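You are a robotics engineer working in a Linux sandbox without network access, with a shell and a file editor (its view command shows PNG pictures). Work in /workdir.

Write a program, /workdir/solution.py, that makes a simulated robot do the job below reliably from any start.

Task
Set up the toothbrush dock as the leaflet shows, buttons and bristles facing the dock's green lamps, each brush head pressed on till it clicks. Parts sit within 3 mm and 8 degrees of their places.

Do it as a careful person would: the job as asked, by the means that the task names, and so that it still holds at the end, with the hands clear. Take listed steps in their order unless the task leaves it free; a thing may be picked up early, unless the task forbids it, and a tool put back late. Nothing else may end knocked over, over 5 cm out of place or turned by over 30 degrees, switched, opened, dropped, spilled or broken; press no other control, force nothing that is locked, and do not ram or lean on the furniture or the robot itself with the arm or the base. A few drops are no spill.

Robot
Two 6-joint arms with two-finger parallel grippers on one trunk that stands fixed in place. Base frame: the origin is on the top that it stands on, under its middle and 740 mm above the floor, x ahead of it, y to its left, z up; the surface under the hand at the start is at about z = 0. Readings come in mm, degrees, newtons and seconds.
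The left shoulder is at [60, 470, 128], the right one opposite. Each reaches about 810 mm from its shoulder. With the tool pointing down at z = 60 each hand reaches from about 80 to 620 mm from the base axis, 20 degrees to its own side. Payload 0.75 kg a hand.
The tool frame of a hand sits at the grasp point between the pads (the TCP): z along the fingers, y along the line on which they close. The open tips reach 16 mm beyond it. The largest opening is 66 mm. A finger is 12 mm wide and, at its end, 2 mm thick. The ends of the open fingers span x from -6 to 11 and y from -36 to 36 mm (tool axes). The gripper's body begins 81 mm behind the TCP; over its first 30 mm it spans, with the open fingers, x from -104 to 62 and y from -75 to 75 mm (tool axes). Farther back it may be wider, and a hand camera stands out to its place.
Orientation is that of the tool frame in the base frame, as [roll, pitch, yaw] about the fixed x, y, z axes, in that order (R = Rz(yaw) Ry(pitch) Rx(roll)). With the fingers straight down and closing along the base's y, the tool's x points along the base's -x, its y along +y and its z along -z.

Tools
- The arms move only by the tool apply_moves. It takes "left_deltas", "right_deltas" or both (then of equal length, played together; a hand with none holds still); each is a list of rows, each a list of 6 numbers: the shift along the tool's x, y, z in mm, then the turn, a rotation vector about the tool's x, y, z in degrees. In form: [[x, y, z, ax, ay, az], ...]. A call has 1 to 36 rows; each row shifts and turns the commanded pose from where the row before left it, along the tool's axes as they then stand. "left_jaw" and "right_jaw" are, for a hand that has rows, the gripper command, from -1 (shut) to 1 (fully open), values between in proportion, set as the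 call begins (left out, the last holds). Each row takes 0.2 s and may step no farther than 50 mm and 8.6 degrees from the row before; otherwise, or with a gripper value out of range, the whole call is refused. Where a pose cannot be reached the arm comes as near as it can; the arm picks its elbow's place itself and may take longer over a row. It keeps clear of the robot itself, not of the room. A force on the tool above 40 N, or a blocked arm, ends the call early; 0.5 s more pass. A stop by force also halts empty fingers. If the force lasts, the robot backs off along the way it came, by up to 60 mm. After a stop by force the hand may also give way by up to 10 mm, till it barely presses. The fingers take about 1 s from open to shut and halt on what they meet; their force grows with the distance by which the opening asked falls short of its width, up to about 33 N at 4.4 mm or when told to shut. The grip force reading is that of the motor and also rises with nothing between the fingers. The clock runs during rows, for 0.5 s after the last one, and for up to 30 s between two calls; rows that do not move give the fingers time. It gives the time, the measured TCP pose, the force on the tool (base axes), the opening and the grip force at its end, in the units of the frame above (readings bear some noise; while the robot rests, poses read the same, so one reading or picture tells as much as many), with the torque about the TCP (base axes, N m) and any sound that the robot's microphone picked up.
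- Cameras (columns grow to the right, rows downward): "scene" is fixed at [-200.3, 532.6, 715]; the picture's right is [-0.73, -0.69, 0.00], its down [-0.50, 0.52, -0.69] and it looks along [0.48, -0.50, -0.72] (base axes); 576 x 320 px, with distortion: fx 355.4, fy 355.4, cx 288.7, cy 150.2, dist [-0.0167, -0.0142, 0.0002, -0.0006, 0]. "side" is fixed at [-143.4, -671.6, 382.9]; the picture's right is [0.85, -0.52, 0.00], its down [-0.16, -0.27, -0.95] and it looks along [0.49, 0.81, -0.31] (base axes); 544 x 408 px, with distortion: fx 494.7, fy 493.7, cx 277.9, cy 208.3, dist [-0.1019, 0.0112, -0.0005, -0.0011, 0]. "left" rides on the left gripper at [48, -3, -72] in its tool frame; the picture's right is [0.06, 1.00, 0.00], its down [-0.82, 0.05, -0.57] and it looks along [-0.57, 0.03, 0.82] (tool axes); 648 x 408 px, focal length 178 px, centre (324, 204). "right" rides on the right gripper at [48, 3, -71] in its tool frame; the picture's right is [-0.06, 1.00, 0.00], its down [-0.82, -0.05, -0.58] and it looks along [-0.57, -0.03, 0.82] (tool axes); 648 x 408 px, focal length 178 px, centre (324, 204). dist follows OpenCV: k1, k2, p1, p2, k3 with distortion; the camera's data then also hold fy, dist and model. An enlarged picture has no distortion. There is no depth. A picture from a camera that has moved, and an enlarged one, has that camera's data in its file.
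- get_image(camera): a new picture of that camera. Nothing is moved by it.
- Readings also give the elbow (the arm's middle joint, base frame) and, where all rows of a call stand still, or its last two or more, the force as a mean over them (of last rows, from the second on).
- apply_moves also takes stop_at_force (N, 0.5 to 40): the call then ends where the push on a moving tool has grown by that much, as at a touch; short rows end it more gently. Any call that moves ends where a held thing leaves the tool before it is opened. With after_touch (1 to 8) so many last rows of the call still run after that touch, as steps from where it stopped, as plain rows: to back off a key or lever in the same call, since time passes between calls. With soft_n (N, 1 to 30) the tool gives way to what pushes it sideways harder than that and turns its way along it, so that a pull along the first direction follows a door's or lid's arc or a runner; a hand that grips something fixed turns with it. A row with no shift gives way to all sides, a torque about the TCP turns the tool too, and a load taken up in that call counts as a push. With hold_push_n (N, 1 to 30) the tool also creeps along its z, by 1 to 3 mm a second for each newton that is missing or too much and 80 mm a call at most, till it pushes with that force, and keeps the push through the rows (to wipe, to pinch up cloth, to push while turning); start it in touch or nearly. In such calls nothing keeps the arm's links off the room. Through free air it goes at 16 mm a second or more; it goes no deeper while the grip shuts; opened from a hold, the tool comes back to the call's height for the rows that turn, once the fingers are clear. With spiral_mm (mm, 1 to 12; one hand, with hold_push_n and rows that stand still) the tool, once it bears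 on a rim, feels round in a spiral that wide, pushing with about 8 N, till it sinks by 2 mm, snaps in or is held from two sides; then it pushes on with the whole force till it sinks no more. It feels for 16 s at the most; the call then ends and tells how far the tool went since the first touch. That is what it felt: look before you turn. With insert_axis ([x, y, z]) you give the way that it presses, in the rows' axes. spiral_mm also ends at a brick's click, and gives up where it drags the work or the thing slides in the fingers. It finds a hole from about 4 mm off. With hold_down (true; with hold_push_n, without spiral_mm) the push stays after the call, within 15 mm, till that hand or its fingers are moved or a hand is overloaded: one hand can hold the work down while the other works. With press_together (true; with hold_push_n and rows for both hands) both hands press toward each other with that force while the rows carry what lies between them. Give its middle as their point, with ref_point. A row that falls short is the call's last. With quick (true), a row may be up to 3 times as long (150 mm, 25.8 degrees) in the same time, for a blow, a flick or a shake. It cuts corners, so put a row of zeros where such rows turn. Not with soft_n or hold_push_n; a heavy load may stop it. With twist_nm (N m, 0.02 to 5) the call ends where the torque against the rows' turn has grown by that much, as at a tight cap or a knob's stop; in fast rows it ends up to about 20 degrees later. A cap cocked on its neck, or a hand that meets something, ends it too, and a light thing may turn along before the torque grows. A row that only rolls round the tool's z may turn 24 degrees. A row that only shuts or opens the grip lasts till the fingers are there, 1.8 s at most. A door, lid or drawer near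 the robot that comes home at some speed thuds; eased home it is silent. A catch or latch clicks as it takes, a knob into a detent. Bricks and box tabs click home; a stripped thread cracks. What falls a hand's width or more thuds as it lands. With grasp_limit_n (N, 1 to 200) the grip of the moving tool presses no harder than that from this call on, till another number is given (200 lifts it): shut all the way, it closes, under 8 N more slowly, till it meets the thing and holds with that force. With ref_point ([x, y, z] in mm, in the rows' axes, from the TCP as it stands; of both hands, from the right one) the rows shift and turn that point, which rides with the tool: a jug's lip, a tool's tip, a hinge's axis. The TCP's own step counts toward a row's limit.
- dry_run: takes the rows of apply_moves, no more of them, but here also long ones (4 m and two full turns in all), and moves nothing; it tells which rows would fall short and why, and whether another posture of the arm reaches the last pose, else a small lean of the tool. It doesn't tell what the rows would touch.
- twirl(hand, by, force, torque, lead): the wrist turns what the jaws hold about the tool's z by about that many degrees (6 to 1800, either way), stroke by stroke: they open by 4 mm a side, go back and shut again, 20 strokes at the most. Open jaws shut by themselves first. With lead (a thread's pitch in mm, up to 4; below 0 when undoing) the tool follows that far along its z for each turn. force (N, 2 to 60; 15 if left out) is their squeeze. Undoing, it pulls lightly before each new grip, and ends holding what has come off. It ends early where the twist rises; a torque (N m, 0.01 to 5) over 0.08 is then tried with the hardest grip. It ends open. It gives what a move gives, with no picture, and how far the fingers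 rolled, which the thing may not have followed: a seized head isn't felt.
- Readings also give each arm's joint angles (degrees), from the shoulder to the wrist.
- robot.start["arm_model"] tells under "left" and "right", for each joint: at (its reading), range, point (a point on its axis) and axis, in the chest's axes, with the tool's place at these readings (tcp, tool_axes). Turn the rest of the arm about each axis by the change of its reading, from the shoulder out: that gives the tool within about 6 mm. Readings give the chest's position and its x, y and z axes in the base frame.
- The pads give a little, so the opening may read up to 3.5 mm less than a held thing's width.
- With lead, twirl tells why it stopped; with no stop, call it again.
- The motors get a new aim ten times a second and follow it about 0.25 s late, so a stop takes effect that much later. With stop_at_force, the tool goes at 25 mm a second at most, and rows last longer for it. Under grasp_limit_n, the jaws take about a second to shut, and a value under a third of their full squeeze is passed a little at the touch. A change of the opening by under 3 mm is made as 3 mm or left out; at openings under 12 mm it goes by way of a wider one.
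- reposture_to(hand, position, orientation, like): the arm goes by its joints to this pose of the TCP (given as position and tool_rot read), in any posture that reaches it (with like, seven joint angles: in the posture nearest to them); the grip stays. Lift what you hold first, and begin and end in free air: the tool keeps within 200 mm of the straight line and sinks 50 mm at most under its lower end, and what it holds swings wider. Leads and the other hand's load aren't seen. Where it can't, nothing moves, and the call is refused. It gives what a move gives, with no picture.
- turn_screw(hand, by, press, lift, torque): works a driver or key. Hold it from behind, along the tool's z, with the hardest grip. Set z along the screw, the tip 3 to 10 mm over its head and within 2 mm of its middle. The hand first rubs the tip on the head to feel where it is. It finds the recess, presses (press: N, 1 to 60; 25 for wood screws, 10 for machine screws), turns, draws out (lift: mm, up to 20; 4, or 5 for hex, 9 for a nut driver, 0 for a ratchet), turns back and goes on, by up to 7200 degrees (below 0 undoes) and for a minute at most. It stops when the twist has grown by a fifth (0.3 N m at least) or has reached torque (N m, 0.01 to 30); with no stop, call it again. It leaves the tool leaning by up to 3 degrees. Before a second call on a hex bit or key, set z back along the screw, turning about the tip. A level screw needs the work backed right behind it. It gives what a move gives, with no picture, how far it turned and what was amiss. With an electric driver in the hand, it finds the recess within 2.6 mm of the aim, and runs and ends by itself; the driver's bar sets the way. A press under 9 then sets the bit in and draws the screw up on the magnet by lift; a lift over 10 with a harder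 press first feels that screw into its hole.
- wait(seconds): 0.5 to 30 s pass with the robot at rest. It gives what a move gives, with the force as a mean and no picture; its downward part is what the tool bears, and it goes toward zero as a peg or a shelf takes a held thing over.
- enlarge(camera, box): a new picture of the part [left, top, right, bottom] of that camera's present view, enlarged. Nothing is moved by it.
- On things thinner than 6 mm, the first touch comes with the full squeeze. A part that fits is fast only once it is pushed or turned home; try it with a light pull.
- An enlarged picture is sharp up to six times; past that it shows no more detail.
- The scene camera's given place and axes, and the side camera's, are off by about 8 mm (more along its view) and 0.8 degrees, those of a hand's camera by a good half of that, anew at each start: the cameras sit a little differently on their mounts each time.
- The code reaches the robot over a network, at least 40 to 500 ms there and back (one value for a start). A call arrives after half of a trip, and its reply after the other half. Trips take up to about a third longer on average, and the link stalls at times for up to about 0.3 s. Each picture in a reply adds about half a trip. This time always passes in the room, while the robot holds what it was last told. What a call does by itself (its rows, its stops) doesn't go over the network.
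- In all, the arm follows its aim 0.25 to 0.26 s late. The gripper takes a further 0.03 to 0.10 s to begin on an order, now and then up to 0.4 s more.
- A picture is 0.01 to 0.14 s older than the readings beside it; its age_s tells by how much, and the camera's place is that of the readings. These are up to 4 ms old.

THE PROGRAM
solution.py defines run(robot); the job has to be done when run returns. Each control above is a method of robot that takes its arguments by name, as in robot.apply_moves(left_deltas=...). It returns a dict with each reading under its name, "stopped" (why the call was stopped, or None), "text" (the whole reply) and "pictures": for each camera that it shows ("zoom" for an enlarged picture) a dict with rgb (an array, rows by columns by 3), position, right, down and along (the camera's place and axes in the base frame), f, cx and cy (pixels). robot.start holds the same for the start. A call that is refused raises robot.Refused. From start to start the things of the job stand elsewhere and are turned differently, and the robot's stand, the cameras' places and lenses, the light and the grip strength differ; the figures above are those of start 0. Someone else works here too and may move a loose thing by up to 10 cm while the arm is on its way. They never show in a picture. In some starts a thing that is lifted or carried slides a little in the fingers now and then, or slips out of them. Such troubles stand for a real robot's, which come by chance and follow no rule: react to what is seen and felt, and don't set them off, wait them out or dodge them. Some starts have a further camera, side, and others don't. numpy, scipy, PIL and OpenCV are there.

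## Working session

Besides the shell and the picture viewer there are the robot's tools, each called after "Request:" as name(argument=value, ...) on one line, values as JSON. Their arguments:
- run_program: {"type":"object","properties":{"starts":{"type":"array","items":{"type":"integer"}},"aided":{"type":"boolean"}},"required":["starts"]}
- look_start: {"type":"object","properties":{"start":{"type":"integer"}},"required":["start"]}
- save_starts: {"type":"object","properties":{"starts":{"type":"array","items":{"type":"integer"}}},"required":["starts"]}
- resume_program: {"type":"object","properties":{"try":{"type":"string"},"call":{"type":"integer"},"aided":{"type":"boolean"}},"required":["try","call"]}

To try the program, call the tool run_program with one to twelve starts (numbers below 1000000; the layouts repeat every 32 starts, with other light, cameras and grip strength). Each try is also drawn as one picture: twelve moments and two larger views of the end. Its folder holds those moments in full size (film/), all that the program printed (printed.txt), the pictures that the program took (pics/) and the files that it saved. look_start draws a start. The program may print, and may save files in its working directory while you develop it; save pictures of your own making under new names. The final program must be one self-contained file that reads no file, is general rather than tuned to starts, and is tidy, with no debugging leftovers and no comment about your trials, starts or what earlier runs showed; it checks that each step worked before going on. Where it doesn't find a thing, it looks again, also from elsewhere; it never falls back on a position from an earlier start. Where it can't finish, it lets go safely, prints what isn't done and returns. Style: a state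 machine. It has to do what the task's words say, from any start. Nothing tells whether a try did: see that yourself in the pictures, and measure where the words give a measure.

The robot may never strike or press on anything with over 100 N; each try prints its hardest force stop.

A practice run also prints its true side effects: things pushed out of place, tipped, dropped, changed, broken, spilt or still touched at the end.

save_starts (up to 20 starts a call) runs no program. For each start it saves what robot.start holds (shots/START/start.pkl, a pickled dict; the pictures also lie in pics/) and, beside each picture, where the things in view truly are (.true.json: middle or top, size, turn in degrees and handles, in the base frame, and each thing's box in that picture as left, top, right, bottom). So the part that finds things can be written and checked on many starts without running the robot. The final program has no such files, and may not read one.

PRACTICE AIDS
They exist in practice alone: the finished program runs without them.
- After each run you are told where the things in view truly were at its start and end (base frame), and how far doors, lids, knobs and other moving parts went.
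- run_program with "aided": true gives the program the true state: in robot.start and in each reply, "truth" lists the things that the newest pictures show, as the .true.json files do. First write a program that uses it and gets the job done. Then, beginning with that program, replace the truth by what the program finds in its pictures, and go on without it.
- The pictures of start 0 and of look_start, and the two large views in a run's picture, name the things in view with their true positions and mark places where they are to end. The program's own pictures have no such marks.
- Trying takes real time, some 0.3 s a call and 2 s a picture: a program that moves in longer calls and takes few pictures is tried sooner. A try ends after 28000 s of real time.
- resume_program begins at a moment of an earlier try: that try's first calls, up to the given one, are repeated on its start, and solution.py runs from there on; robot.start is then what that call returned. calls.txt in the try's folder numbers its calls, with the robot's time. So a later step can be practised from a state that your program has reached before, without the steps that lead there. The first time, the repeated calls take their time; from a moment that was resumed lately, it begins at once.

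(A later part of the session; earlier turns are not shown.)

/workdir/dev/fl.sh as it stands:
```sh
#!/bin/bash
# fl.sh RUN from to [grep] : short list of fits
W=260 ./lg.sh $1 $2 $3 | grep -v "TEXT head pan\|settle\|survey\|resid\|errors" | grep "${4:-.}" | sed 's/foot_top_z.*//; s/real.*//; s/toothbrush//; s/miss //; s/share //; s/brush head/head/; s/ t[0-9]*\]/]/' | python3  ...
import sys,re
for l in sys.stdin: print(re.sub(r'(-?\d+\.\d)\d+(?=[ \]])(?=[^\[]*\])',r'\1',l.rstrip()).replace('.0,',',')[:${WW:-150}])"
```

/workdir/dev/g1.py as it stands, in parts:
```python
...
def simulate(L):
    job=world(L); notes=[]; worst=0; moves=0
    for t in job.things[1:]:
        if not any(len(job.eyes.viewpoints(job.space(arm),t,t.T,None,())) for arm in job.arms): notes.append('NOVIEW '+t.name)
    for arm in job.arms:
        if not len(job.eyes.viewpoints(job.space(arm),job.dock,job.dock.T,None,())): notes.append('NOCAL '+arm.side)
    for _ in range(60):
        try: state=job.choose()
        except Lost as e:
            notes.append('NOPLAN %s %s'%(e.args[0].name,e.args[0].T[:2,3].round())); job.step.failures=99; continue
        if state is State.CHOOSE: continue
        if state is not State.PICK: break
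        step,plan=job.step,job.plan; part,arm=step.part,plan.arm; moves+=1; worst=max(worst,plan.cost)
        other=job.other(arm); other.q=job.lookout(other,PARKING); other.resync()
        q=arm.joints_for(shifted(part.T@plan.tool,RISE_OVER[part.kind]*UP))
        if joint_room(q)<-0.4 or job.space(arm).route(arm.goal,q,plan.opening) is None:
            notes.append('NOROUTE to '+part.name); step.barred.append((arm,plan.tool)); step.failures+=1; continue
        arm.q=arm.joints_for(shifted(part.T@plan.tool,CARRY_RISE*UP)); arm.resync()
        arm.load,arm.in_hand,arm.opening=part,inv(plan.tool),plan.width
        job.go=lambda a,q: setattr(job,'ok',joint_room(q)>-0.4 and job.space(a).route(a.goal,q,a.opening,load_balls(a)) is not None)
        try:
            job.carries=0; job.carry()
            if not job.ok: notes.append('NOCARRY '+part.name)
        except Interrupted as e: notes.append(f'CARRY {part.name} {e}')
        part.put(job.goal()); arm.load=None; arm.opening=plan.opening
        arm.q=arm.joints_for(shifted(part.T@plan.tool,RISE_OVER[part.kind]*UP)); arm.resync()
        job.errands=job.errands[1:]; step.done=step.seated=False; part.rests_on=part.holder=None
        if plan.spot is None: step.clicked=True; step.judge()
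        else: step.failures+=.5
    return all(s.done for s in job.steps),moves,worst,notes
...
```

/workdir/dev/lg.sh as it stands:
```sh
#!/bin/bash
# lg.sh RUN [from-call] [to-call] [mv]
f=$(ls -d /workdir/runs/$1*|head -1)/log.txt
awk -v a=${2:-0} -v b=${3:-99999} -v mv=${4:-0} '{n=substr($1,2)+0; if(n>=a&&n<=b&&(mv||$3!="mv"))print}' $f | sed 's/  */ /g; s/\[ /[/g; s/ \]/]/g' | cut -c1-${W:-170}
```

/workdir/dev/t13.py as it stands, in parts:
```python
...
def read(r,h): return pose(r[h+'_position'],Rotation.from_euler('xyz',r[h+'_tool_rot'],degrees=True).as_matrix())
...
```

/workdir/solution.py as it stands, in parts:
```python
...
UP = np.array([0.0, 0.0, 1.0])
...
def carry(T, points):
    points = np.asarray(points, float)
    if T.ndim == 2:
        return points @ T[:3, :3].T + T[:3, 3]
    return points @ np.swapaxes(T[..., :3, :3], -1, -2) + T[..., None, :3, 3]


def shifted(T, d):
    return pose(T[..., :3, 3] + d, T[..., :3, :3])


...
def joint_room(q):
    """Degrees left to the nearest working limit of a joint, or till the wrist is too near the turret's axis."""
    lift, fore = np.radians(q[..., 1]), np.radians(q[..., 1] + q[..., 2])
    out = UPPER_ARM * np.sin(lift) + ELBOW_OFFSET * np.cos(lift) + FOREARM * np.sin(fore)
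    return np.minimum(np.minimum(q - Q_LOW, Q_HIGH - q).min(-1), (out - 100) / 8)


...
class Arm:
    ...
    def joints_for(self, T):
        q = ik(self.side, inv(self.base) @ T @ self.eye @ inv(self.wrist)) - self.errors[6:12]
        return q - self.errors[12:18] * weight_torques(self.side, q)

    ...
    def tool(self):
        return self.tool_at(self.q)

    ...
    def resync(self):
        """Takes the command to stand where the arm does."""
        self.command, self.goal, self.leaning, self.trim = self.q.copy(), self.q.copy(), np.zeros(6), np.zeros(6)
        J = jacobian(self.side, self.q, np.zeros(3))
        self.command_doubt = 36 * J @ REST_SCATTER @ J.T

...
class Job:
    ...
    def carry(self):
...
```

Request:
run_program(starts=[224,225,228,229,230,231], aided=true)

```text
start 224: the program ran to its end; ended at 276 s after 134 calls; force stops 0; side effects: none; picture: runs/060_start224/film.png
truly, at the start (base frame, mm): toothbrush dock middle [295.0, 64.0, 21.0], turned -103.0 degrees; drip tray middle [89.0, 240.0, 8.0], turned 147.0 degrees; pink toothbrush handle middle [293.0, 256.0, 93.0], turned -81.0 degrees; yellow name ring middle [64.0, -146.0, 5.0], turned 52.0 degrees; black toothbrush handle middle [305.0, 386.0, 93.0], turned -117.0 degrees; green name ring middle [212.0, -292.0, 5.0], turned 86.0 degrees; teal toothbrush handle middle [299.0, 321.0, 93.0], turned -87.0 degrees; orange name ring middle [105.0, -25.0, 5.0], turned -150.0 degrees; brush head middle [309.0, -103.0, 50.0], turned -120.0 degrees; brush head middle [282.0, -151.0, 50.0], turned -120.0 degrees; brush head middle [255.0, -199.0, 50.0], turned -120.0 degrees; peg board middle [284.0, -152.0, 14.0], turned -120.0 degrees; leaflet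 middle [530.0, -45.0, 133.0], turned -76.0 degrees; handle block middle [299.0, 321.0, 12.0], turned -95.0 degrees
truly, at the end (base frame, mm): toothbrush dock middle [295.0, 64.0, 21.0], turned -103.0 degrees; drip tray middle [300.0, 63.0, 32.0], turned 77.0 degrees; pink toothbrush handle middle [293.0, 256.0, 93.0], turned -81.0 degrees; yellow name ring middle [64.0, -146.0, 5.0], turned 52.0 degrees; black toothbrush handle middle [305.0, 386.0, 93.0], turned -117.0 degrees; green name ring middle [212.0, -292.0, 5.0], turned 86.0 degrees; teal toothbrush handle middle [299.0, 321.0, 93.0], turned -87.0 degrees; orange name ring middle [105.0, -25.0, 5.0], turned -150.0 degrees; brush head middle [309.0, -103.0, 50.0], turned -120.0 degrees; brush head middle [282.0, -151.0, 50.0], turned -120.0 degrees; brush head middle [255.0, -199.0, 50.0], turned -120.0 degrees; handle block middle [299.0, 321.0, 12.0], turned -95.0 degrees; peg board middle [284.0, -152.0, 14.0], turned -120.0 degrees
want (30, 18, False)
Not in place: black handle, pink handle, teal handle, green ring, yellow ring, orange ring, brush head 1, brush head 2, brush head 3

start 225: the program ran to its end; ended at 300 s after 141 calls; force stops 0; side effects: none; picture: runs/060_start225/film.png
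truly, at the start (base frame, mm): toothbrush dock middle [246.0, 70.0, 21.0], turned 93.0 degrees; drip tray middle [56.0, 225.0, 8.0], turned 126.0 degrees; pink toothbrush handle middle [371.0, 323.0, 93.0], turned -91.0 degrees; yellow name ring middle [61.0, 54.0, 5.0], turned -63.0 degrees; black toothbrush handle middle [406.0, 449.0, 93.0], turned -127.0 degrees; green name ring middle [223.0, -79.0, 5.0], turned -164.0 degrees; teal toothbrush handle middle [389.0, 386.0, 93.0], turned -97.0 degrees; orange name ring middle [272.0, -251.0, 5.0], turned -157.0 degrees; brush head middle [277.0, -78.0, 50.0], turned -90.0 degrees; brush head middle [278.0, -133.0, 50.0], turned -90.0 degrees; brush head middle [278.0, -188.0, 50.0], turned -90.0 degrees; peg board middle [279.0, -133.0, 14.0], turned -90.0 degrees; leaflet middle [503.0, 17.0, 133.0], turned -97.0 degrees; handle block middle [389.0, 386.0, 12.0], turned -105.0 degrees
truly, at the end (base frame, mm): toothbrush dock middle [246.0, 70.0, 21.0], turned 93.0 degrees; drip tray middle [240.0, 69.0, 32.0], turned 93.0 degrees; pink toothbrush handle middle [371.0, 323.0, 93.0], turned -91.0 degrees; yellow name ring middle [61.0, 54.0, 5.0], turned -63.0 degrees; black toothbrush handle middle [406.0, 449.0, 93.0], turned -127.0 degrees; green name ring middle [223.0, -79.0, 5.0], turned -164.0 degrees; teal toothbrush handle middle [389.0, 386.0, 93.0], turned -97.0 degrees; orange name ring middle [272.0, -251.0, 5.0], turned -157.0 degrees; brush head middle [277.0, -78.0, 50.0], turned -90.0 degrees; brush head middle [278.0, -133.0, 50.0], turned -90.0 degrees; brush head middle [278.0, -188.0, 50.0], turned -90.0 degrees; handle block middle [389.0, 386.0, 12.0], turned -105.0 degrees; peg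 board middle [279.0, -133.0, 14.0], turned -90.0 degrees
want (30, 0, False)
Not in place: black handle, pink handle, teal handle, green ring, yellow ring, orange ring, brush head 1, brush head 2, brush head 3

start 228: the program ran to its end; ended at 196 s after 112 calls; force stops 0; side effects: none; picture: runs/060_start228/film.png
truly, at the start (base frame, mm): toothbrush dock middle [324.0, 74.0, 21.0], turned 155.0 degrees; drip tray middle [100.0, 141.0, 8.0], turned -46.0 degrees; pink toothbrush handle middle [237.0, 296.0, 93.0], turned -97.0 degrees; yellow name ring middle [160.0, -152.0, 5.0], turned -171.0 degrees; black toothbrush handle middle [283.0, 418.0, 93.0], turned -133.0 degrees; green name ring middle [208.0, -225.0, 5.0], turned 75.0 degrees; teal toothbrush handle middle [260.0, 357.0, 93.0], turned -103.0 degrees; orange name ring middle [195.0, -38.0, 5.0], turned 86.0 degrees; brush head middle [339.0, -143.0, 50.0], turned -119.0 degrees; brush head middle [312.0, -191.0, 50.0], turned -119.0 degrees; brush head middle [285.0, -239.0, 50.0], turned -119.0 degrees; handle block middle [260.0, 357.0, 12.0], turned -111.0 degrees; peg board middle [314.0, -192.0, 14.0], turned -119.0 degrees; leaflet middle [560.0, 96.0, 133.0], turned -91.0 degrees
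truly, at the end (base frame, mm): toothbrush dock middle [324.0, 74.0, 21.0], turned 155.0 degrees; drip tray middle [323.0, 69.0, 32.0], turned -24.0 degrees; pink toothbrush handle middle [237.0, 296.0, 93.0], turned -97.0 degrees; yellow name ring middle [160.0, -152.0, 5.0], turned -171.0 degrees; black toothbrush handle middle [283.0, 418.0, 93.0], turned -133.0 degrees; green name ring middle [208.0, -225.0, 5.0], turned 75.0 degrees; teal toothbrush handle middle [260.0, 357.0, 93.0], turned -103.0 degrees; orange name ring middle [195.0, -38.0, 5.0], turned 86.0 degrees; brush head middle [339.0, -143.0, 50.0], turned -119.0 degrees; brush head middle [312.0, -191.0, 50.0], turned -119.0 degrees; brush head middle [285.0, -239.0, 50.0], turned -119.0 degrees; handle block middle [260.0, 357.0, 12.0], turned -111.0 degrees; peg board middle [314.0, -192.0, 14.0], turned -119.0 degrees
want (30, 0, False)
Not in place: black handle, pink handle, teal handle, green ring, yellow ring, orange ring, brush head 1, brush head 2, brush head 3

start 229: the program ran to its end; ended at 203 s after 110 calls; force stops 0; side effects: none; picture: runs/060_start229/film.png
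truly, at the start (base frame, mm): toothbrush dock middle [269.0, 96.0, 21.0], turned 66.0 degrees; drip tray middle [210.0, 330.0, 8.0], turned 138.0 degrees; pink toothbrush handle middle [465.0, 313.0, 93.0], turned -79.0 degrees; yellow name ring middle [293.0, -273.0, 5.0], turned -176.0 degrees; black toothbrush handle middle [472.0, 442.0, 93.0], turned -115.0 degrees; green name ring middle [442.0, -247.0, 5.0], turned -142.0 degrees; teal toothbrush handle middle [468.0, 377.0, 93.0], turned -85.0 degrees; orange name ring middle [366.0, -46.0, 5.0], turned -106.0 degrees; brush head middle [429.0, -27.0, 50.0], turned -83.0 degrees; brush head middle [435.0, -81.0, 50.0], turned -83.0 degrees; brush head middle [442.0, -136.0, 50.0], turned -83.0 degrees; handle block middle [468.0, 377.0, 12.0], turned -93.0 degrees; peg board middle [437.0, -81.0, 14.0], turned -83.0 degrees
truly, at the end (base frame, mm): toothbrush dock middle [269.0, 96.0, 21.0], turned 66.0 degrees; drip tray middle [265.0, 97.0, 32.0], turned 66.0 degrees; pink toothbrush handle middle [465.0, 313.0, 93.0], turned -79.0 degrees; yellow name ring middle [293.0, -273.0, 5.0], turned -176.0 degrees; black toothbrush handle middle [472.0, 442.0, 93.0], turned -115.0 degrees; green name ring middle [442.0, -247.0, 5.0], turned -142.0 degrees; teal toothbrush handle middle [468.0, 377.0, 93.0], turned -85.0 degrees; orange name ring middle [366.0, -46.0, 5.0], turned -106.0 degrees; brush head middle [429.0, -27.0, 50.0], turned -83.0 degrees; brush head middle [435.0, -81.0, 50.0], turned -83.0 degrees; brush head middle [442.0, -136.0, 50.0], turned -83.0 degrees; handle block middle [468.0, 377.0, 12.0], turned -93.0 degrees
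want (30, 0, False)
Not in place: black handle, pink handle, teal handle, green ring, yellow ring, orange ring, brush head 1, brush head 2, brush head 3

start 230: the program ran to its end; ended at 260 s after 145 calls; force stops 0; side effects: none; picture: runs/060_start230/film.png
truly, at the start (base frame, mm): toothbrush dock middle [256.0, 3.0, 21.0], turned 16.0 degrees; drip tray middle [249.0, 272.0, 8.0], turned -95.0 degrees; pink toothbrush handle middle [512.0, 92.0, 93.0], turned -65.0 degrees; yellow name ring middle [159.0, -168.0, 5.0], turned -117.0 degrees; black toothbrush handle middle [487.0, 220.0, 93.0], turned -101.0 degrees; green name ring middle [177.0, -230.0, 5.0], turned 160.0 degrees; teal toothbrush handle middle [500.0, 156.0, 93.0], turned -71.0 degrees; orange name ring middle [283.0, -123.0, 5.0], turned 34.0 degrees; brush head middle [433.0, -105.0, 50.0], turned -59.0 degrees; brush head middle [461.0, -152.0, 50.0], turned -59.0 degrees; brush head middle [489.0, -199.0, 50.0], turned -59.0 degrees; peg board middle [463.0, -151.0, 14.0], turned -59.0 degrees; handle block middle [500.0, 156.0, 12.0], turned -79.0 degrees; leaflet middle [675.0, 14.0, 133.0], turned -92.0 degrees
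truly, at the end (base frame, mm): toothbrush dock middle [256.0, 3.0, 21.0], turned 16.0 degrees; drip tray middle [256.0, 8.0, 32.0], turned -165.0 degrees; pink toothbrush handle middle [512.0, 92.0, 93.0], turned -65.0 degrees; yellow name ring middle [159.0, -168.0, 5.0], turned -117.0 degrees; black toothbrush handle middle [487.0, 220.0, 93.0], turned -101.0 degrees; green name ring middle [177.0, -230.0, 5.0], turned 160.0 degrees; teal toothbrush handle middle [500.0, 156.0, 93.0], turned -71.0 degrees; orange name ring middle [283.0, -123.0, 5.0], turned 34.0 degrees; brush head middle [433.0, -105.0, 50.0], turned -59.0 degrees; brush head middle [461.0, -152.0, 50.0], turned -59.0 degrees; brush head middle [489.0, -199.0, 50.0], turned -59.0 degrees
want (30, 0, True)
Not in place: black handle, pink handle, teal handle, green ring, yellow ring, orange ring, brush head 1, brush head 2, brush head 3

start 231: the program ran to its end; ended at 245 s after 120 calls; force stops 0; side effects: none; picture: runs/060_start231/film.png
truly, at the start (base frame, mm): toothbrush dock middle [389.0, 145.0, 21.0], turned 44.0 degrees; drip tray middle [157.0, 138.0, 8.0], turned 138.0 degrees; pink toothbrush handle middle [405.0, 358.0, 93.0], turned -65.0 degrees; yellow name ring middle [300.0, 14.0, 5.0], turned 113.0 degrees; black toothbrush handle middle [381.0, 485.0, 93.0], turned -101.0 degrees; green name ring middle [414.0, -297.0, 5.0], turned 58.0 degrees; teal toothbrush handle middle [393.0, 421.0, 93.0], turned -71.0 degrees; orange name ring middle [490.0, -231.0, 5.0], turned -38.0 degrees; brush head middle [330.0, -83.0, 50.0], turned -85.0 degrees; brush head middle [335.0, -137.0, 50.0], turned -85.0 degrees; brush head middle [339.0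, -192.0, 50.0], turned -85.0 degrees; handle block middle [393.0, 421.0, 12.0], turned -79.0 degrees; leaflet middle [640.0, 200.0, 133.0], turned -88.0 degrees; peg board middle [337.0, -137.0, 14.0], turned -85.0 degrees
truly, at the end (base frame, mm): toothbrush dock middle [389.0, 145.0, 21.0], turned 44.0 degrees; drip tray middle [385.0, 150.0, 32.0], turned 44.0 degrees; pink toothbrush handle middle [405.0, 358.0, 93.0], turned -65.0 degrees; yellow name ring middle [300.0, 14.0, 5.0], turned 113.0 degrees; black toothbrush handle middle [381.0, 485.0, 93.0], turned -101.0 degrees; green name ring middle [414.0, -297.0, 5.0], turned 58.0 degrees; teal toothbrush handle middle [393.0, 421.0, 93.0], turned -71.0 degrees; orange name ring middle [490.0, -231.0, 5.0], turned -38.0 degrees; brush head middle [330.0, -83.0, 50.0], turned -85.0 degrees; brush head middle [335.0, -137.0, 50.0], turned -85.0 degrees; brush head middle [339.0, -192.0, 50.0], turned -85.0 degrees; handle block middle [393.0, 421.0, 12.0], turned -79.0 degrees
want (15, 18, True)
Not in place: black handle, pink handle, teal handle, green ring, yellow ring, orange ring, brush head 1, brush head 2, brush head 3
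```

```bash
cd /workdir/runs; for r in 060_*; do echo "== $r"; sed -n '/STATE CHOOSE/,$p' $r/log.txt | grep "PLAN\|INTERRUPTED\|LOST\|BUG\|grip \|grasp off\|STATE CARRY\|judge" | cut -c1-120; sed -n '/ grip /,$p' $r/log.txt | grep -m2 "fit " | cut -c1-125; done
```

```text
== 060_start224
[75 t174] PLAN drip tray left cost 17.3 lean 30 q [-48.  -9. 152. -44.  47.  36.] spot None
[84 t194] grasp off [-0.04  0.3   0.6  -0.08  0.03 -0.13]
[85 t196] grip 2.0 2.5
[87 t199] STATE CARRY drip tray real 108 cpu 22
[107 t233] INTERRUPTED the part does not go on
[108 t235] STATE CARRY drip tray real 133 cpu 23
[130 t267] judge drip tray [  0.01  -0.54  -0.26   0.02  -0.86 179.81] True 0.0
[133 t271] judge drip tray [ -0.22  -0.18   0.    -0.08   0.89 179.9 ] True 0.0
[87 t199]  fit 25 drip tray l share 0.97 n 115 miss 0.55 sur 1.4 f 237 moved [ 0.01  0.11 -1.23 -0.54  0.25  0.41] true [82.0
[87 t199]  fit 26 drip tray l share 0.96 n 114 miss 0.44 sur 0.7 f 237 moved [ 0.03  0.01 -1.14 -1.37  0.27  0.48] true [82.0
== 060_start225
[81 t189] PLAN drip tray left cost 15.3 lean 30 q [-59.  -8. 151. -47.  43.  32.] spot None
[87 t203] LOST drip tray
[108 t244] PLAN drip tray left cost 11.9 lean 0 q [-72.  -6. 142.  -1.  43. -18.] spot None
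[115 t256] grasp off [-0.03  0.54 -0.47  0.15 -0.07 -0.32]
[116 t258] grip 55.5 56.0
[118 t261] STATE CARRY drip tray real 140 cpu 27
[137 t287] judge drip tray [-0.7   0.39  0.17  0.02  0.03  0.2 ] True 0.0
[140 t292] judge drip tray [-0.37  0.09  0.62 -0.58 -0.38  0.16] True 0.0
[118 t261]  fit 35 drip tray l share 0.99 n 246 miss 0.29 sur 0.3 f 232 moved [ 0.25 -0.02  0.01  0.01  0.12  0.1 ] true [136
[118 t261]  fit 36 drip tray l share 0.99 n 246 miss 0.29 sur 0.1 f 232 moved [ 0.25 -0.02  0.01  0.02  0.13  0.1 ] true [136
== 060_start228
[78 t149] PLAN drip tray left cost 15.4 lean 30 q [-62.   5. 135. -45.  40.  20.] spot None
[86 t163] grasp off [-0.57  0.03  0.76 -0.02 -0.07  0.45]
[87 t165] grip 2.0 2.5
[89 t167] STATE CARRY drip tray real 98 cpu 22
[108 t188] judge drip tray [-0.98 -0.12 -0.07  0.01  0.08  0.24] True 0.0
[111 t192] judge drip tray [-0.75 -0.29 -0.13  0.41 -0.26  0.3 ] True 0.0
[89 t167]  fit 25 drip tray l share 0.96 n 141 miss 0.44 sur 0.7 f 232 moved [ 0.38 -0.02 -0.56 -0.23 -0.17 -0.1 ] true [100.
[89 t167]  fit 26 drip tray l share 0.95 n 140 miss 0.44 sur 0.3 f 232 moved [ 0.38 -0.04 -0.55 -0.45 -0.19 -0.09] true [100.
== 060_start229
[78 t157] PLAN drip tray left cost 15.4 lean 30 q [ -10.   -1.  142.  -27.   60. -126.] spot None
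[86 t172] grasp off [-0.66  0.77  0.22  0.28  0.09 -0.04]
[87 t174] grip 1.9 2.5
[89 t176] STATE CARRY drip tray real 101 cpu 22
[106 t195] judge drip tray [ 0.02 -0.61  0.79 -0.17  0.66  0.47] True 0.0
[109 t199] judge drip tray [-0.11 -0.41  0.03  0.19  0.14  0.2 ] True 0.0
[89 t176]  fit 25 drip tray l share 0.87 n 118 miss 0.52 sur 0.6 f 228 moved [ 0.09 -0.1  -0.28 -0.23 -0.13  0.39] true [209.
[89 t176]  fit 26 drip tray l share 0.89 n 123 miss 0.52 sur 0.2 f 228 moved [ 0.1  -0.14 -0.23 -0.42 -0.05  0.42] true [209.
== 060_start230
[78 t166] PLAN drip tray left cost 16.1 lean 30 q [ -2.  -5. 147. -43.  49.  36.] spot None
[86 t178] grasp off [ 0.01 -0.34 -0.26 -0.01  0.31 -0.02]
[87 t181] grip 1.9 2.5
[89 t183] STATE CARRY drip tray real 106 cpu 22
[111 t215] INTERRUPTED the part does not go on
[112 t217] STATE CARRY drip tray real 130 cpu 23
[141 t253] judge drip tray [ 0.42 -0.79 -0.42 -0.38  0.27 -0.31] True 0.0
[144 t255] judge drip tray [ 0.8  -0.72 -0.09  0.34  0.16 -0.39] True 0.0
[89 t183]  fit 25 drip tray l share 0.84 n 182 miss 0.37 sur 1.6 f 326 moved [ 0.19 -1.65 -1.82  0.06 -0.41  0.71] true [249.
[89 t183]  fit 26 drip tray l share 0.85 n 184 miss 0.40 sur 0.5 f 326 moved [ 0.1  -1.73 -2.05 -0.05 -0.17  0.65] true [249.
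== 060_start231
[83 t188] PLAN drip tray left cost 9.2 lean 15 q [-67.  31.  86.  -3.  75. -94.] spot None
[91 t202] grasp off [-1.02 -0.42  0.9  -0.32 -0.25 -0.25]
[92 t205] grip 1.8 2.5
[94 t207] STATE CARRY drip tray real 109 cpu 21
[116 t238] judge drip tray [ 0.98  0.27 -0.77  0.28 -0.21  0.17] True 0.0
[119 t241] judge drip tray [ 0.55  0.66 -0.32  0.01 -0.01  0.09] True 0.0
[94 t207]  fit 26 drip tray l share 0.99 n 242 miss 0.40 sur 1.3 f 319 moved [ 0.34  0.31  0.79 -0.17 -0.77  0.26] true [179.
[94 t207]  fit 27 drip tray l share 1.00 n 243 miss 0.41 sur 0.5 f 319 moved [ 0.4   0.27  0.66 -0.21 -0.87  0.28] true [179.
```

```bash
cd /workdir/dev; python3 build.py final; cp ../solution.py cand.py; cp final_v3.py ../solution.py; python3 - <<'EOF'
s=open('g1.py').read()
s=s.replace("""            if not job.ok: notes.append('NOCARRY '+part.name)""","""            for again in range(3):
                if job.ok: break
                q=arm.joints_for(shifted(arm.tool,min(60,max(0,310-arm.tool[2,3]))*UP)); q[0]=np.clip(q[0],-76,76)
                if joint_room(q)>-.3: arm.q=q; arm.resync()
                job.carry()
            if not job.ok: notes.append('NOCARRY '+part.name)""")
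s=s.replace("""notes.append('NOPLAN %s %s'%(e.args[0].name,e.args[0].T[:2,3].round()))""","""notes.append('NOPLAN %s %s behind %d'%(e.args[0].name,e.args[0].T[:2,3].round(),min((e.args[0].T[:2,3]-(60,470*s))@(-.97,-.242*s) for s in(1,-1))))""")
open('g1.py','w').write(s)
EOF
export OMP_NUM_THREADS=1 OPENBLAS_NUM_THREADS=1; (python3 g1.py cand.py 500 700 > /tmp/g_a.txt 2>&1 &) ; python3 g1.py cand.py 700 900 > /tmp/g_b.txt 2>&1; sleep 45; cat /tmp/g_a.txt /tmp/g_b.txt | wc -l; cat /tmp/g_a.txt /tmp/g_b.txt | grep -v "\[\]$" | cut -c1-200
```

```text
2503 lines
Still running in the background as job /tmp/bash_jobs.1000/f2efa658114a (pid 19455).
```

```bash
cat /tmp/bash_jobs.1000/f2efa658114a/stdout
```

```text
2503 lines
400
519 FAIL 10 30 7s [126. 141.  12.] ['NOPLAN orange ring [ -83. -280.] behind 184']
576 FAIL 0 0 1s [ 96. 163.  29.] ['NOPLAN drip tray [-151.  268.] behind 253']
585 FAIL 0 0 1s [-82. 128.  36.] ['NOPLAN drip tray [  1. 276.] behind 104']
586 FAIL 9 14 5s [183.  75. 130.] ['NOPLAN yellow ring [-12. -85.] behind 162']
588 FAIL 0 0 1s [-111.  185. -164.] ['NOCAL right', 'NOPLAN drip tray [-113.  381.] behind 188']
695 FAIL 0 0 1s [ 95. 153. -37.] ['NOPLAN drip tray [-72. 237.] behind 184']
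717 FAIL 14 35 19s [  -7.  186. -133.] ['NOPLAN green ring [ -25. -139.] behind 162']
725 FAIL 14 172 16s [ 31. 162. -38.] ['NOPLAN orange ring [-46. -77.] behind 198']
732 FAIL 0 0 1s [ 19. 136.  -6.] ['NOPLAN drip tray [-235.  253.] behind 338']
783 ok 12 22 12s [332.  57.  54.] ['NOROUTE to brush head 3']
789 FAIL 13 89 7s [  99.  173. -160.] ['NOPLAN yellow ring [ -68. -176.] behind 195']
790 ok 12 17 9s [ 296.   74. -179.] ['NOROUTE to brush head 2']
810 FAIL 0 0 1s [108. 156.  77.] ['NOPLAN drip tray [-181.  240.] behind 289']
811 FAIL 11 107 10s [ 55. 148. -43.] ['NOPLAN yellow ring [-77.  38.] behind 237']
816 ok 14 13 11s [357. 110.  -4.] ['NOROUTE to brush head 3']
820 FAIL 10 20 7s [141. 104. -29.] ['NOPLAN green ring [  8. 143.] behind 129']
833 FAIL 3 11 6s [-136.  181.   87.] ['NOCAL right']
841 FAIL 8 83 4s [ 97.  93. 106.] ['NOPLAN orange ring [ -71. -156.] behind 202']
```

```bash
cd /workdir/dev; mkdir -p bak12; cp m*.py bak12/; python3 build.py
```

```text
2606 lines
```

Request:
run_program(starts=[241,249,273,281], aided=true)

```text
start 241: the program ran to its end; ended at 1007 s after 624 calls; force stops 0; side effects: none; picture: runs/061_start241/film.png
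truly, at the start (base frame, mm): toothbrush dock middle [110.0, 126.0, 21.0], turned -178.0 degrees; drip tray middle [-102.0, 254.0, 8.0], turned -151.0 degrees; pink toothbrush handle middle [299.0, 283.0, 93.0], turned -41.0 degrees; yellow name ring middle [-37.0, -207.0, 5.0], turned -47.0 degrees; black toothbrush handle middle [225.0, 390.0, 93.0], turned -77.0 degrees; green name ring middle [69.0, -271.0, 5.0], turned -16.0 degrees; teal toothbrush handle middle [262.0, 337.0, 93.0], turned -47.0 degrees; orange name ring middle [185.0, -43.0, 5.0], turned -167.0 degrees; brush head middle [255.0, -134.0, 50.0], turned -97.0 degrees; brush head middle [249.0, -188.0, 50.0], turned -97.0 degrees; brush head middle [242.0, -243.0, 50.0], turned -97.0 degrees; handle block middle [262.0, 337.0, 12.0], turned -55.0 degrees; peg board middle [250.0, -188.0, 14.0], turned -97.0 degrees; leaflet middle [472.0, 92.0, 133.0], turned -91.0 degrees
truly, at the end (base frame, mm): toothbrush dock middle [110.0, 126.0, 21.0], turned -178.0 degrees; drip tray middle [109.0, 121.0, 32.0], turned -178.0 degrees; pink toothbrush handle middle [169.0, 122.0, 116.0], turned -179.0 degrees; yellow name ring middle [170.0, 122.0, 173.0], turned -44.0 degrees; black toothbrush handle middle [110.0, 121.0, 116.0], turned -177.0 degrees; green name ring middle [109.0, 121.0, 173.0], turned -45.0 degrees; teal toothbrush handle middle [50.0, 118.0, 116.0], turned -178.0 degrees; orange name ring middle [49.0, 118.0, 173.0], turned -161.0 degrees; brush head middle [110.0, 123.0, 215.0], turned -178.0 degrees; brush head middle [50.0, 120.0, 215.0], turned -179.0 degrees; brush head middle [169.0, 124.0, 215.0], turned -180.0 degrees; handle block middle [261.0, 338.0, 12.0], turned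 -55.0 degrees; peg board middle [249.0, -190.0, 14.0], turned -97.0 degrees
The dock is set up.

start 249: the program ran to its end; ended at 912 s after 547 calls; force stops 0; side effects: none; picture: runs/061_start249/film.png
truly, at the start (base frame, mm): toothbrush dock middle [166.0, 84.0, 21.0], turned 75.0 degrees; drip tray middle [-10.0, 246.0, 8.0], turned 109.0 degrees; pink toothbrush handle middle [340.0, 302.0, 93.0], turned -46.0 degrees; yellow name ring middle [71.0, -90.0, 5.0], turned -170.0 degrees; black toothbrush handle middle [276.0, 415.0, 93.0], turned -82.0 degrees; green name ring middle [409.0, -209.0, 5.0], turned -96.0 degrees; teal toothbrush handle middle [308.0, 358.0, 93.0], turned -52.0 degrees; orange name ring middle [295.0, -23.0, 5.0], turned 167.0 degrees; brush head middle [154.0, -102.0, 50.0], turned -72.0 degrees; brush head middle [171.0, -154.0, 50.0], turned -72.0 degrees; brush head middle [188.0, -207.0, 50.0], turned -72.0 degrees; handle block middle [308.0, 358.0, 12.0], turned -60.0 degrees; leaflet middle [550.0, 158.0, 133.0], turned -90.0 degrees; peg board middle [173.0, -154.0, 14.0], turned -72.0 degrees
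truly, at the end (base frame, mm): toothbrush dock middle [166.0, 84.0, 21.0], turned 75.0 degrees; drip tray middle [162.0, 85.0, 32.0], turned -105.0 degrees; pink toothbrush handle middle [146.0, 27.0, 116.0], turned 74.0 degrees; yellow name ring middle [146.0, 26.0, 173.0], turned 172.0 degrees; black toothbrush handle middle [161.0, 85.0, 116.0], turned 74.0 degrees; green name ring middle [161.0, 85.0, 173.0], turned 55.0 degrees; teal toothbrush handle middle [177.0, 143.0, 116.0], turned 75.0 degrees; orange name ring middle [177.0, 142.0, 173.0], turned -160.0 degrees; brush head middle [148.0, 26.0, 215.0], turned 73.0 degrees; brush head middle [179.0, 142.0, 215.0], turned 76.0 degrees; brush head middle [163.0, 85.0, 215.0], turned 73.0 degrees; handle block middle [307.0, 359.0, 12.0], turned -60.0 degrees; peg board middle [172.0, -159.0, 14.0], turned -71.0 degrees
The dock is set up.

start 273: the program ran to its end; ended at 983 s after 526 calls; force stops 0; side effects: none; picture: runs/061_start273/film.png
truly, at the start (base frame, mm): toothbrush dock middle [110.0, 126.0, 21.0], turned -178.0 degrees; drip tray middle [-102.0, 254.0, 8.0], turned -151.0 degrees; pink toothbrush handle middle [299.0, 283.0, 93.0], turned -41.0 degrees; yellow name ring middle [-37.0, -207.0, 5.0], turned -47.0 degrees; black toothbrush handle middle [225.0, 390.0, 93.0], turned -77.0 degrees; green name ring middle [69.0, -271.0, 5.0], turned -16.0 degrees; teal toothbrush handle middle [262.0, 337.0, 93.0], turned -47.0 degrees; orange name ring middle [185.0, -43.0, 5.0], turned -167.0 degrees; brush head middle [255.0, -134.0, 50.0], turned -97.0 degrees; brush head middle [249.0, -188.0, 50.0], turned -97.0 degrees; brush head middle [242.0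, -243.0, 50.0], turned -97.0 degrees; handle block middle [262.0, 337.0, 12.0], turned -55.0 degrees; peg board middle [250.0, -188.0, 14.0], turned -97.0 degrees; leaflet middle [472.0, 92.0, 133.0], turned -91.0 degrees
truly, at the end (base frame, mm): toothbrush dock middle [110.0, 126.0, 21.0], turned -178.0 degrees; drip tray middle [110.0, 120.0, 32.0], turned -178.0 degrees; pink toothbrush handle middle [170.0, 122.0, 116.0], turned -179.0 degrees; yellow name ring middle [170.0, 122.0, 173.0], turned -95.0 degrees; black toothbrush handle middle [110.0, 120.0, 116.0], turned -177.0 degrees; green name ring middle [109.0, 120.0, 173.0], turned -144.0 degrees; teal toothbrush handle middle [50.0, 118.0, 116.0], turned -177.0 degrees; orange name ring middle [50.0, 118.0, 173.0], turned -160.0 degrees; brush head middle [50.0, 120.0, 215.0], turned -179.0 degrees; brush head middle [110.0, 122.0, 215.0], turned -177.0 degrees; brush head middle [170.0, 124.0, 215.0], turned -178.0 degrees; handle block middle [261.0, 337.0, 12.0], turned -55.0 degrees; peg board middle [249.0, -191.0, 14.0], turned -97.0 degrees
The dock is set up.

start 281: the program ran to its end; ended at 1027 s after 536 calls; force stops 0; side effects: none; picture: runs/061_start281/film.png
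truly, at the start (base frame, mm): toothbrush dock middle [166.0, 84.0, 21.0], turned 75.0 degrees; drip tray middle [-10.0, 246.0, 8.0], turned 109.0 degrees; pink toothbrush handle middle [340.0, 302.0, 93.0], turned -46.0 degrees; yellow name ring middle [71.0, -90.0, 5.0], turned -170.0 degrees; black toothbrush handle middle [276.0, 415.0, 93.0], turned -82.0 degrees; green name ring middle [409.0, -209.0, 5.0], turned -96.0 degrees; teal toothbrush handle middle [308.0, 358.0, 93.0], turned -52.0 degrees; orange name ring middle [295.0, -23.0, 5.0], turned 167.0 degrees; brush head middle [154.0, -102.0, 50.0], turned -72.0 degrees; brush head middle [171.0, -154.0, 50.0], turned -72.0 degrees; brush head middle [188.0, -207.0, 50.0], turned -72.0 degrees; handle block middle [308.0, 358.0, 12.0], turned -60.0 degrees; leaflet middle [550.0, 158.0, 133.0], turned -90.0 degrees; peg board middle [173.0, -154.0, 14.0], turned -72.0 degrees
truly, at the end (base frame, mm): toothbrush dock middle [166.0, 84.0, 21.0], turned 75.0 degrees; drip tray middle [162.0, 84.0, 32.0], turned 74.0 degrees; pink toothbrush handle middle [146.0, 27.0, 116.0], turned 75.0 degrees; yellow name ring middle [146.0, 27.0, 173.0], turned 173.0 degrees; black toothbrush handle middle [162.0, 85.0, 116.0], turned 75.0 degrees; green name ring middle [162.0, 86.0, 173.0], turned 109.0 degrees; teal toothbrush handle middle [178.0, 143.0, 116.0], turned 75.0 degrees; orange name ring middle [178.0, 143.0, 173.0], turned 50.0 degrees; brush head middle [147.0, 26.0, 215.0], turned 73.0 degrees; brush head middle [180.0, 142.0, 215.0], turned 75.0 degrees; brush head middle [164.0, 85.0, 215.0], turned 75.0 degrees; handle block middle [306.0, 359.0, 12.0], turned -60.0 degrees; peg board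 middle [172.0, -156.0, 14.0], turned -72.0 degrees
The dock is set up.
```

```bash
cd /workdir/runs; for r in 061_*; do echo "== $r"; grep "PLAN drip\|INTERRUPTED\|LOST\|BUG\|judge drip" $r/log.txt | cut -c1-120 | head -12; done
```

```text
== 061_start241
[93 t204] PLAN drip tray left cost 63.9 lean 43 q [-74.  -3. 156. -69.  51. -58.] spot [100. 315.   0.   0.   0. -30.]
[115 t239] PLAN drip tray left cost 13.4 lean 11 q [-63. -12. 148. -14.  53. -37.] spot None
[143 t275] judge drip tray [   0.01   -0.47   -0.03    0.28    0.3  -180.  ] True 0.0
[146 t280] judge drip tray [   0.44   -0.85    0.03   -0.25   -1.27 -179.94] True 0.0
[317 t542] INTERRUPTED the part does not go on
[327 t554] INTERRUPTED the part does not go on
[337 t566] INTERRUPTED the part does not go on
[419 t685] LOST brush head 1
== 061_start249
[80 t185] PLAN drip tray left cost 51.8 lean 35 q [-75.   6. 136. -49.  49. 124.] spot [380. 105.   0.  -0.  -0. -90.]
[105 t230] PLAN drip tray left cost 12.9 lean 10 q [ -45.   29.   91.   -8.   55. -130.] spot None
[132 t266] judge drip tray [   0.4    -1.01    0.24   -0.08   -0.4  -179.96] True 0.0
[135 t271] judge drip tray [   0.42   -1.22    0.32   -0.18   -0.24 -179.98] True 0.0
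== 061_start273
[93 t230] PLAN drip tray left cost 63.5 lean 43 q [-74.  -3. 156. -69.  51. -59.] spot [100. 315.   0.   0.   0. -30.]
[115 t270] PLAN drip tray left cost 13.3 lean 10 q [-63. -12. 148. -15.  53. -36.] spot None
[146 t314] judge drip tray [ -0.85   0.03   0.55  -0.54  -0.82 179.88] True 0.0
[149 t319] judge drip tray [ -0.42  -0.36   0.07   0.2    1.2  179.92] True 0.0
== 061_start281
[78 t191] PLAN drip tray left cost 51.8 lean 35 q [-75.   6. 136. -49.  49. 124.] spot [380. 105.   0.  -0.  -0. -90.]
[102 t243] PLAN drip tray left cost 12.9 lean 10 q [-52.  39.  72.   7.  78.  38.] spot None
[129 t287] judge drip tray [-0.48 -0.84 -0.12 -0.37 -0.07 -0.07] True 0.0
[132 t293] judge drip tray [-0.53 -1.01  0.27 -0.13  0.08 -0.12] True 0.0
[280 t563] LOST orange ring
```

```bash
cd /workdir/dev; W=150 ./lg.sh 061_start241 290 352 | grep "PLAN\|align\|lower\|INTERR\|judge\|peek\|STATE CARRY\|grip" | cut -c1-130 | head -50; WW=175 ./fl.sh 061_start241 308 317 | head
```

```text
[293 t502] judge green ring [1.94 0.52 -0.25 -0.07 0.79 149.86] True 0.0
[293 t502] PLAN yellow ring right cost 28.9 lean 52 q [75. 8. 149. 75. 55. -149.] spot None
[303 t523] grip 21.8 23.0
[305 t526] STATE CARRY yellow ring real 244 cpu 42
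[306 t531] peek 112.0 0.0
[312 t536] align 0 [0.64 0.86 -1.24 -0.11 -0.25 -0.05]
[315 t538] align 1 [0.36 0.03 -0.26 -0.1 0.39 0.07]
[316 t541] lower 5.6 7.94 [1.2 0.7 3.1]
[317 t542] lower 2.6 7.79 [0.7 -0.1 5.2]
[317 t542] INTERRUPTED the part does not go on
[318 t545] STATE CARRY yellow ring real 257 cpu 43
[319 t546] peek 110.0 0.0
[325 t551] align 0 [-0.34 0.78 -1.44 -0.22 -0.24 -0.36]
[326 t553] lower 5.6 7.33 [-1.1 0.6 1.9]
[327 t554] lower 2.6 7.26 [1.5 -0.5 6.5]
[327 t554] INTERRUPTED the part does not go on
[328 t556] STATE CARRY yellow ring real 265 cpu 45
[329 t558] peek 111.0 0.0
[335 t563] align 0 [0.66 -0.02 -1.9 -0.28 -0.29 0.12]
[336 t565] lower 5.6 7.54 [0.9 0.6 5.3]
[337 t566] lower 2.6 7.26 [1.6 1.2 5.4]
[337 t566] INTERRUPTED the part does not go on
[338 t568] STATE CARRY yellow ring real 273 cpu 46
[344 t579] lower 1.0 1.35 [0.6 0.4 0.8]
[345 t580] lower -1.0 0.44 [0.8 0.2 3.7]
[346 t582] lower -3.0 0.37 [0.9 0.6 6.1]
[350 t587] PLAN yellow ring left cost 2.4 lean 10 q [-69. 31. 86. -14. 71. -47.] spot None
[308] fit 130 pink handle r 0.93 n 109 0.38 sur 1.2 f 431 moved [1.7 -0.5 0.7 0.1 0.3 0.0] true [169, 123, 116.0] -179 tilt=0
[308] panel pink handle True 0.0 -180.0 0.0 False
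[311] fit 131 yellow ring r 0.71 n 39 0.51 sur 0.6 f 1071 moved [0.2 0.2 -0.0 0.0 -0.2 0.0] true [171, 119, 186.0] -95 tilt=3
[311] fit 132 yellow ring r 0.73 n 41 0.63 sur 0.7 f 1071 moved [-1.1 0.4 -0.4 -1.2 -3.0 -0.0] true [171, 119, 186.0] -95 tilt=3
[312] fit 133 pink handle r 0.86 n 88 0.49 sur 1.3 f 390 moved [-0.0 0.0 0.9 -0.1 0.4 -0.] true [169, 123, 116.0] -179 tilt=0
[312] panel pink handle True 0.0 -180.0 0.0 False
[312] align 0 [0.6 0.8 -1.2 -0.1 -0.2 -0.0]
[314] fit 134 yellow ring r 0.71 n 39 0.40 sur 0.3 f 1071 moved [0.1 0.0 0.0 0.0 -0.0 0.0] true [170, 119, 187.0] -94 tilt=3
[314] fit 135 yellow ring r 0.78 n 43 0.68 sur 0.7 f 1071 moved [-1.1 0.0 -0.4 -1.3 -2.8 -0.0] true [170, 119, 187.0] -94 tilt=3
[315] fit 136 pink handle r 0.86 n 89 0.51 sur 1.2 f 385 moved [-0.0 0.1 0.7 -0.0 0.4 -0.] true [169, 123, 116.0] -179 tilt=0
```

```bash
cd /workdir/dev; python3 build.py final; cp ../solution.py final_v4.py; python3 /tmp/unused.py; grep -n "trace\|DEV\|open(\|truth\|pickle\|imwrite" ../solution.py; awk 'length>160' ../solution.py | wc -l; grep -n -i '#.*\(trial\|layout\|earlier\|tried\|debug\|todo\)\|""".*\(trial\|layout\|debug\)' ../solution.py; grep -n "print(" ../solution.py
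```

```text
2503 lines
['__add__']
[]
0
1849:        print("Not in place: " + ", ".join(left) if left else "The dock is set up.")
```

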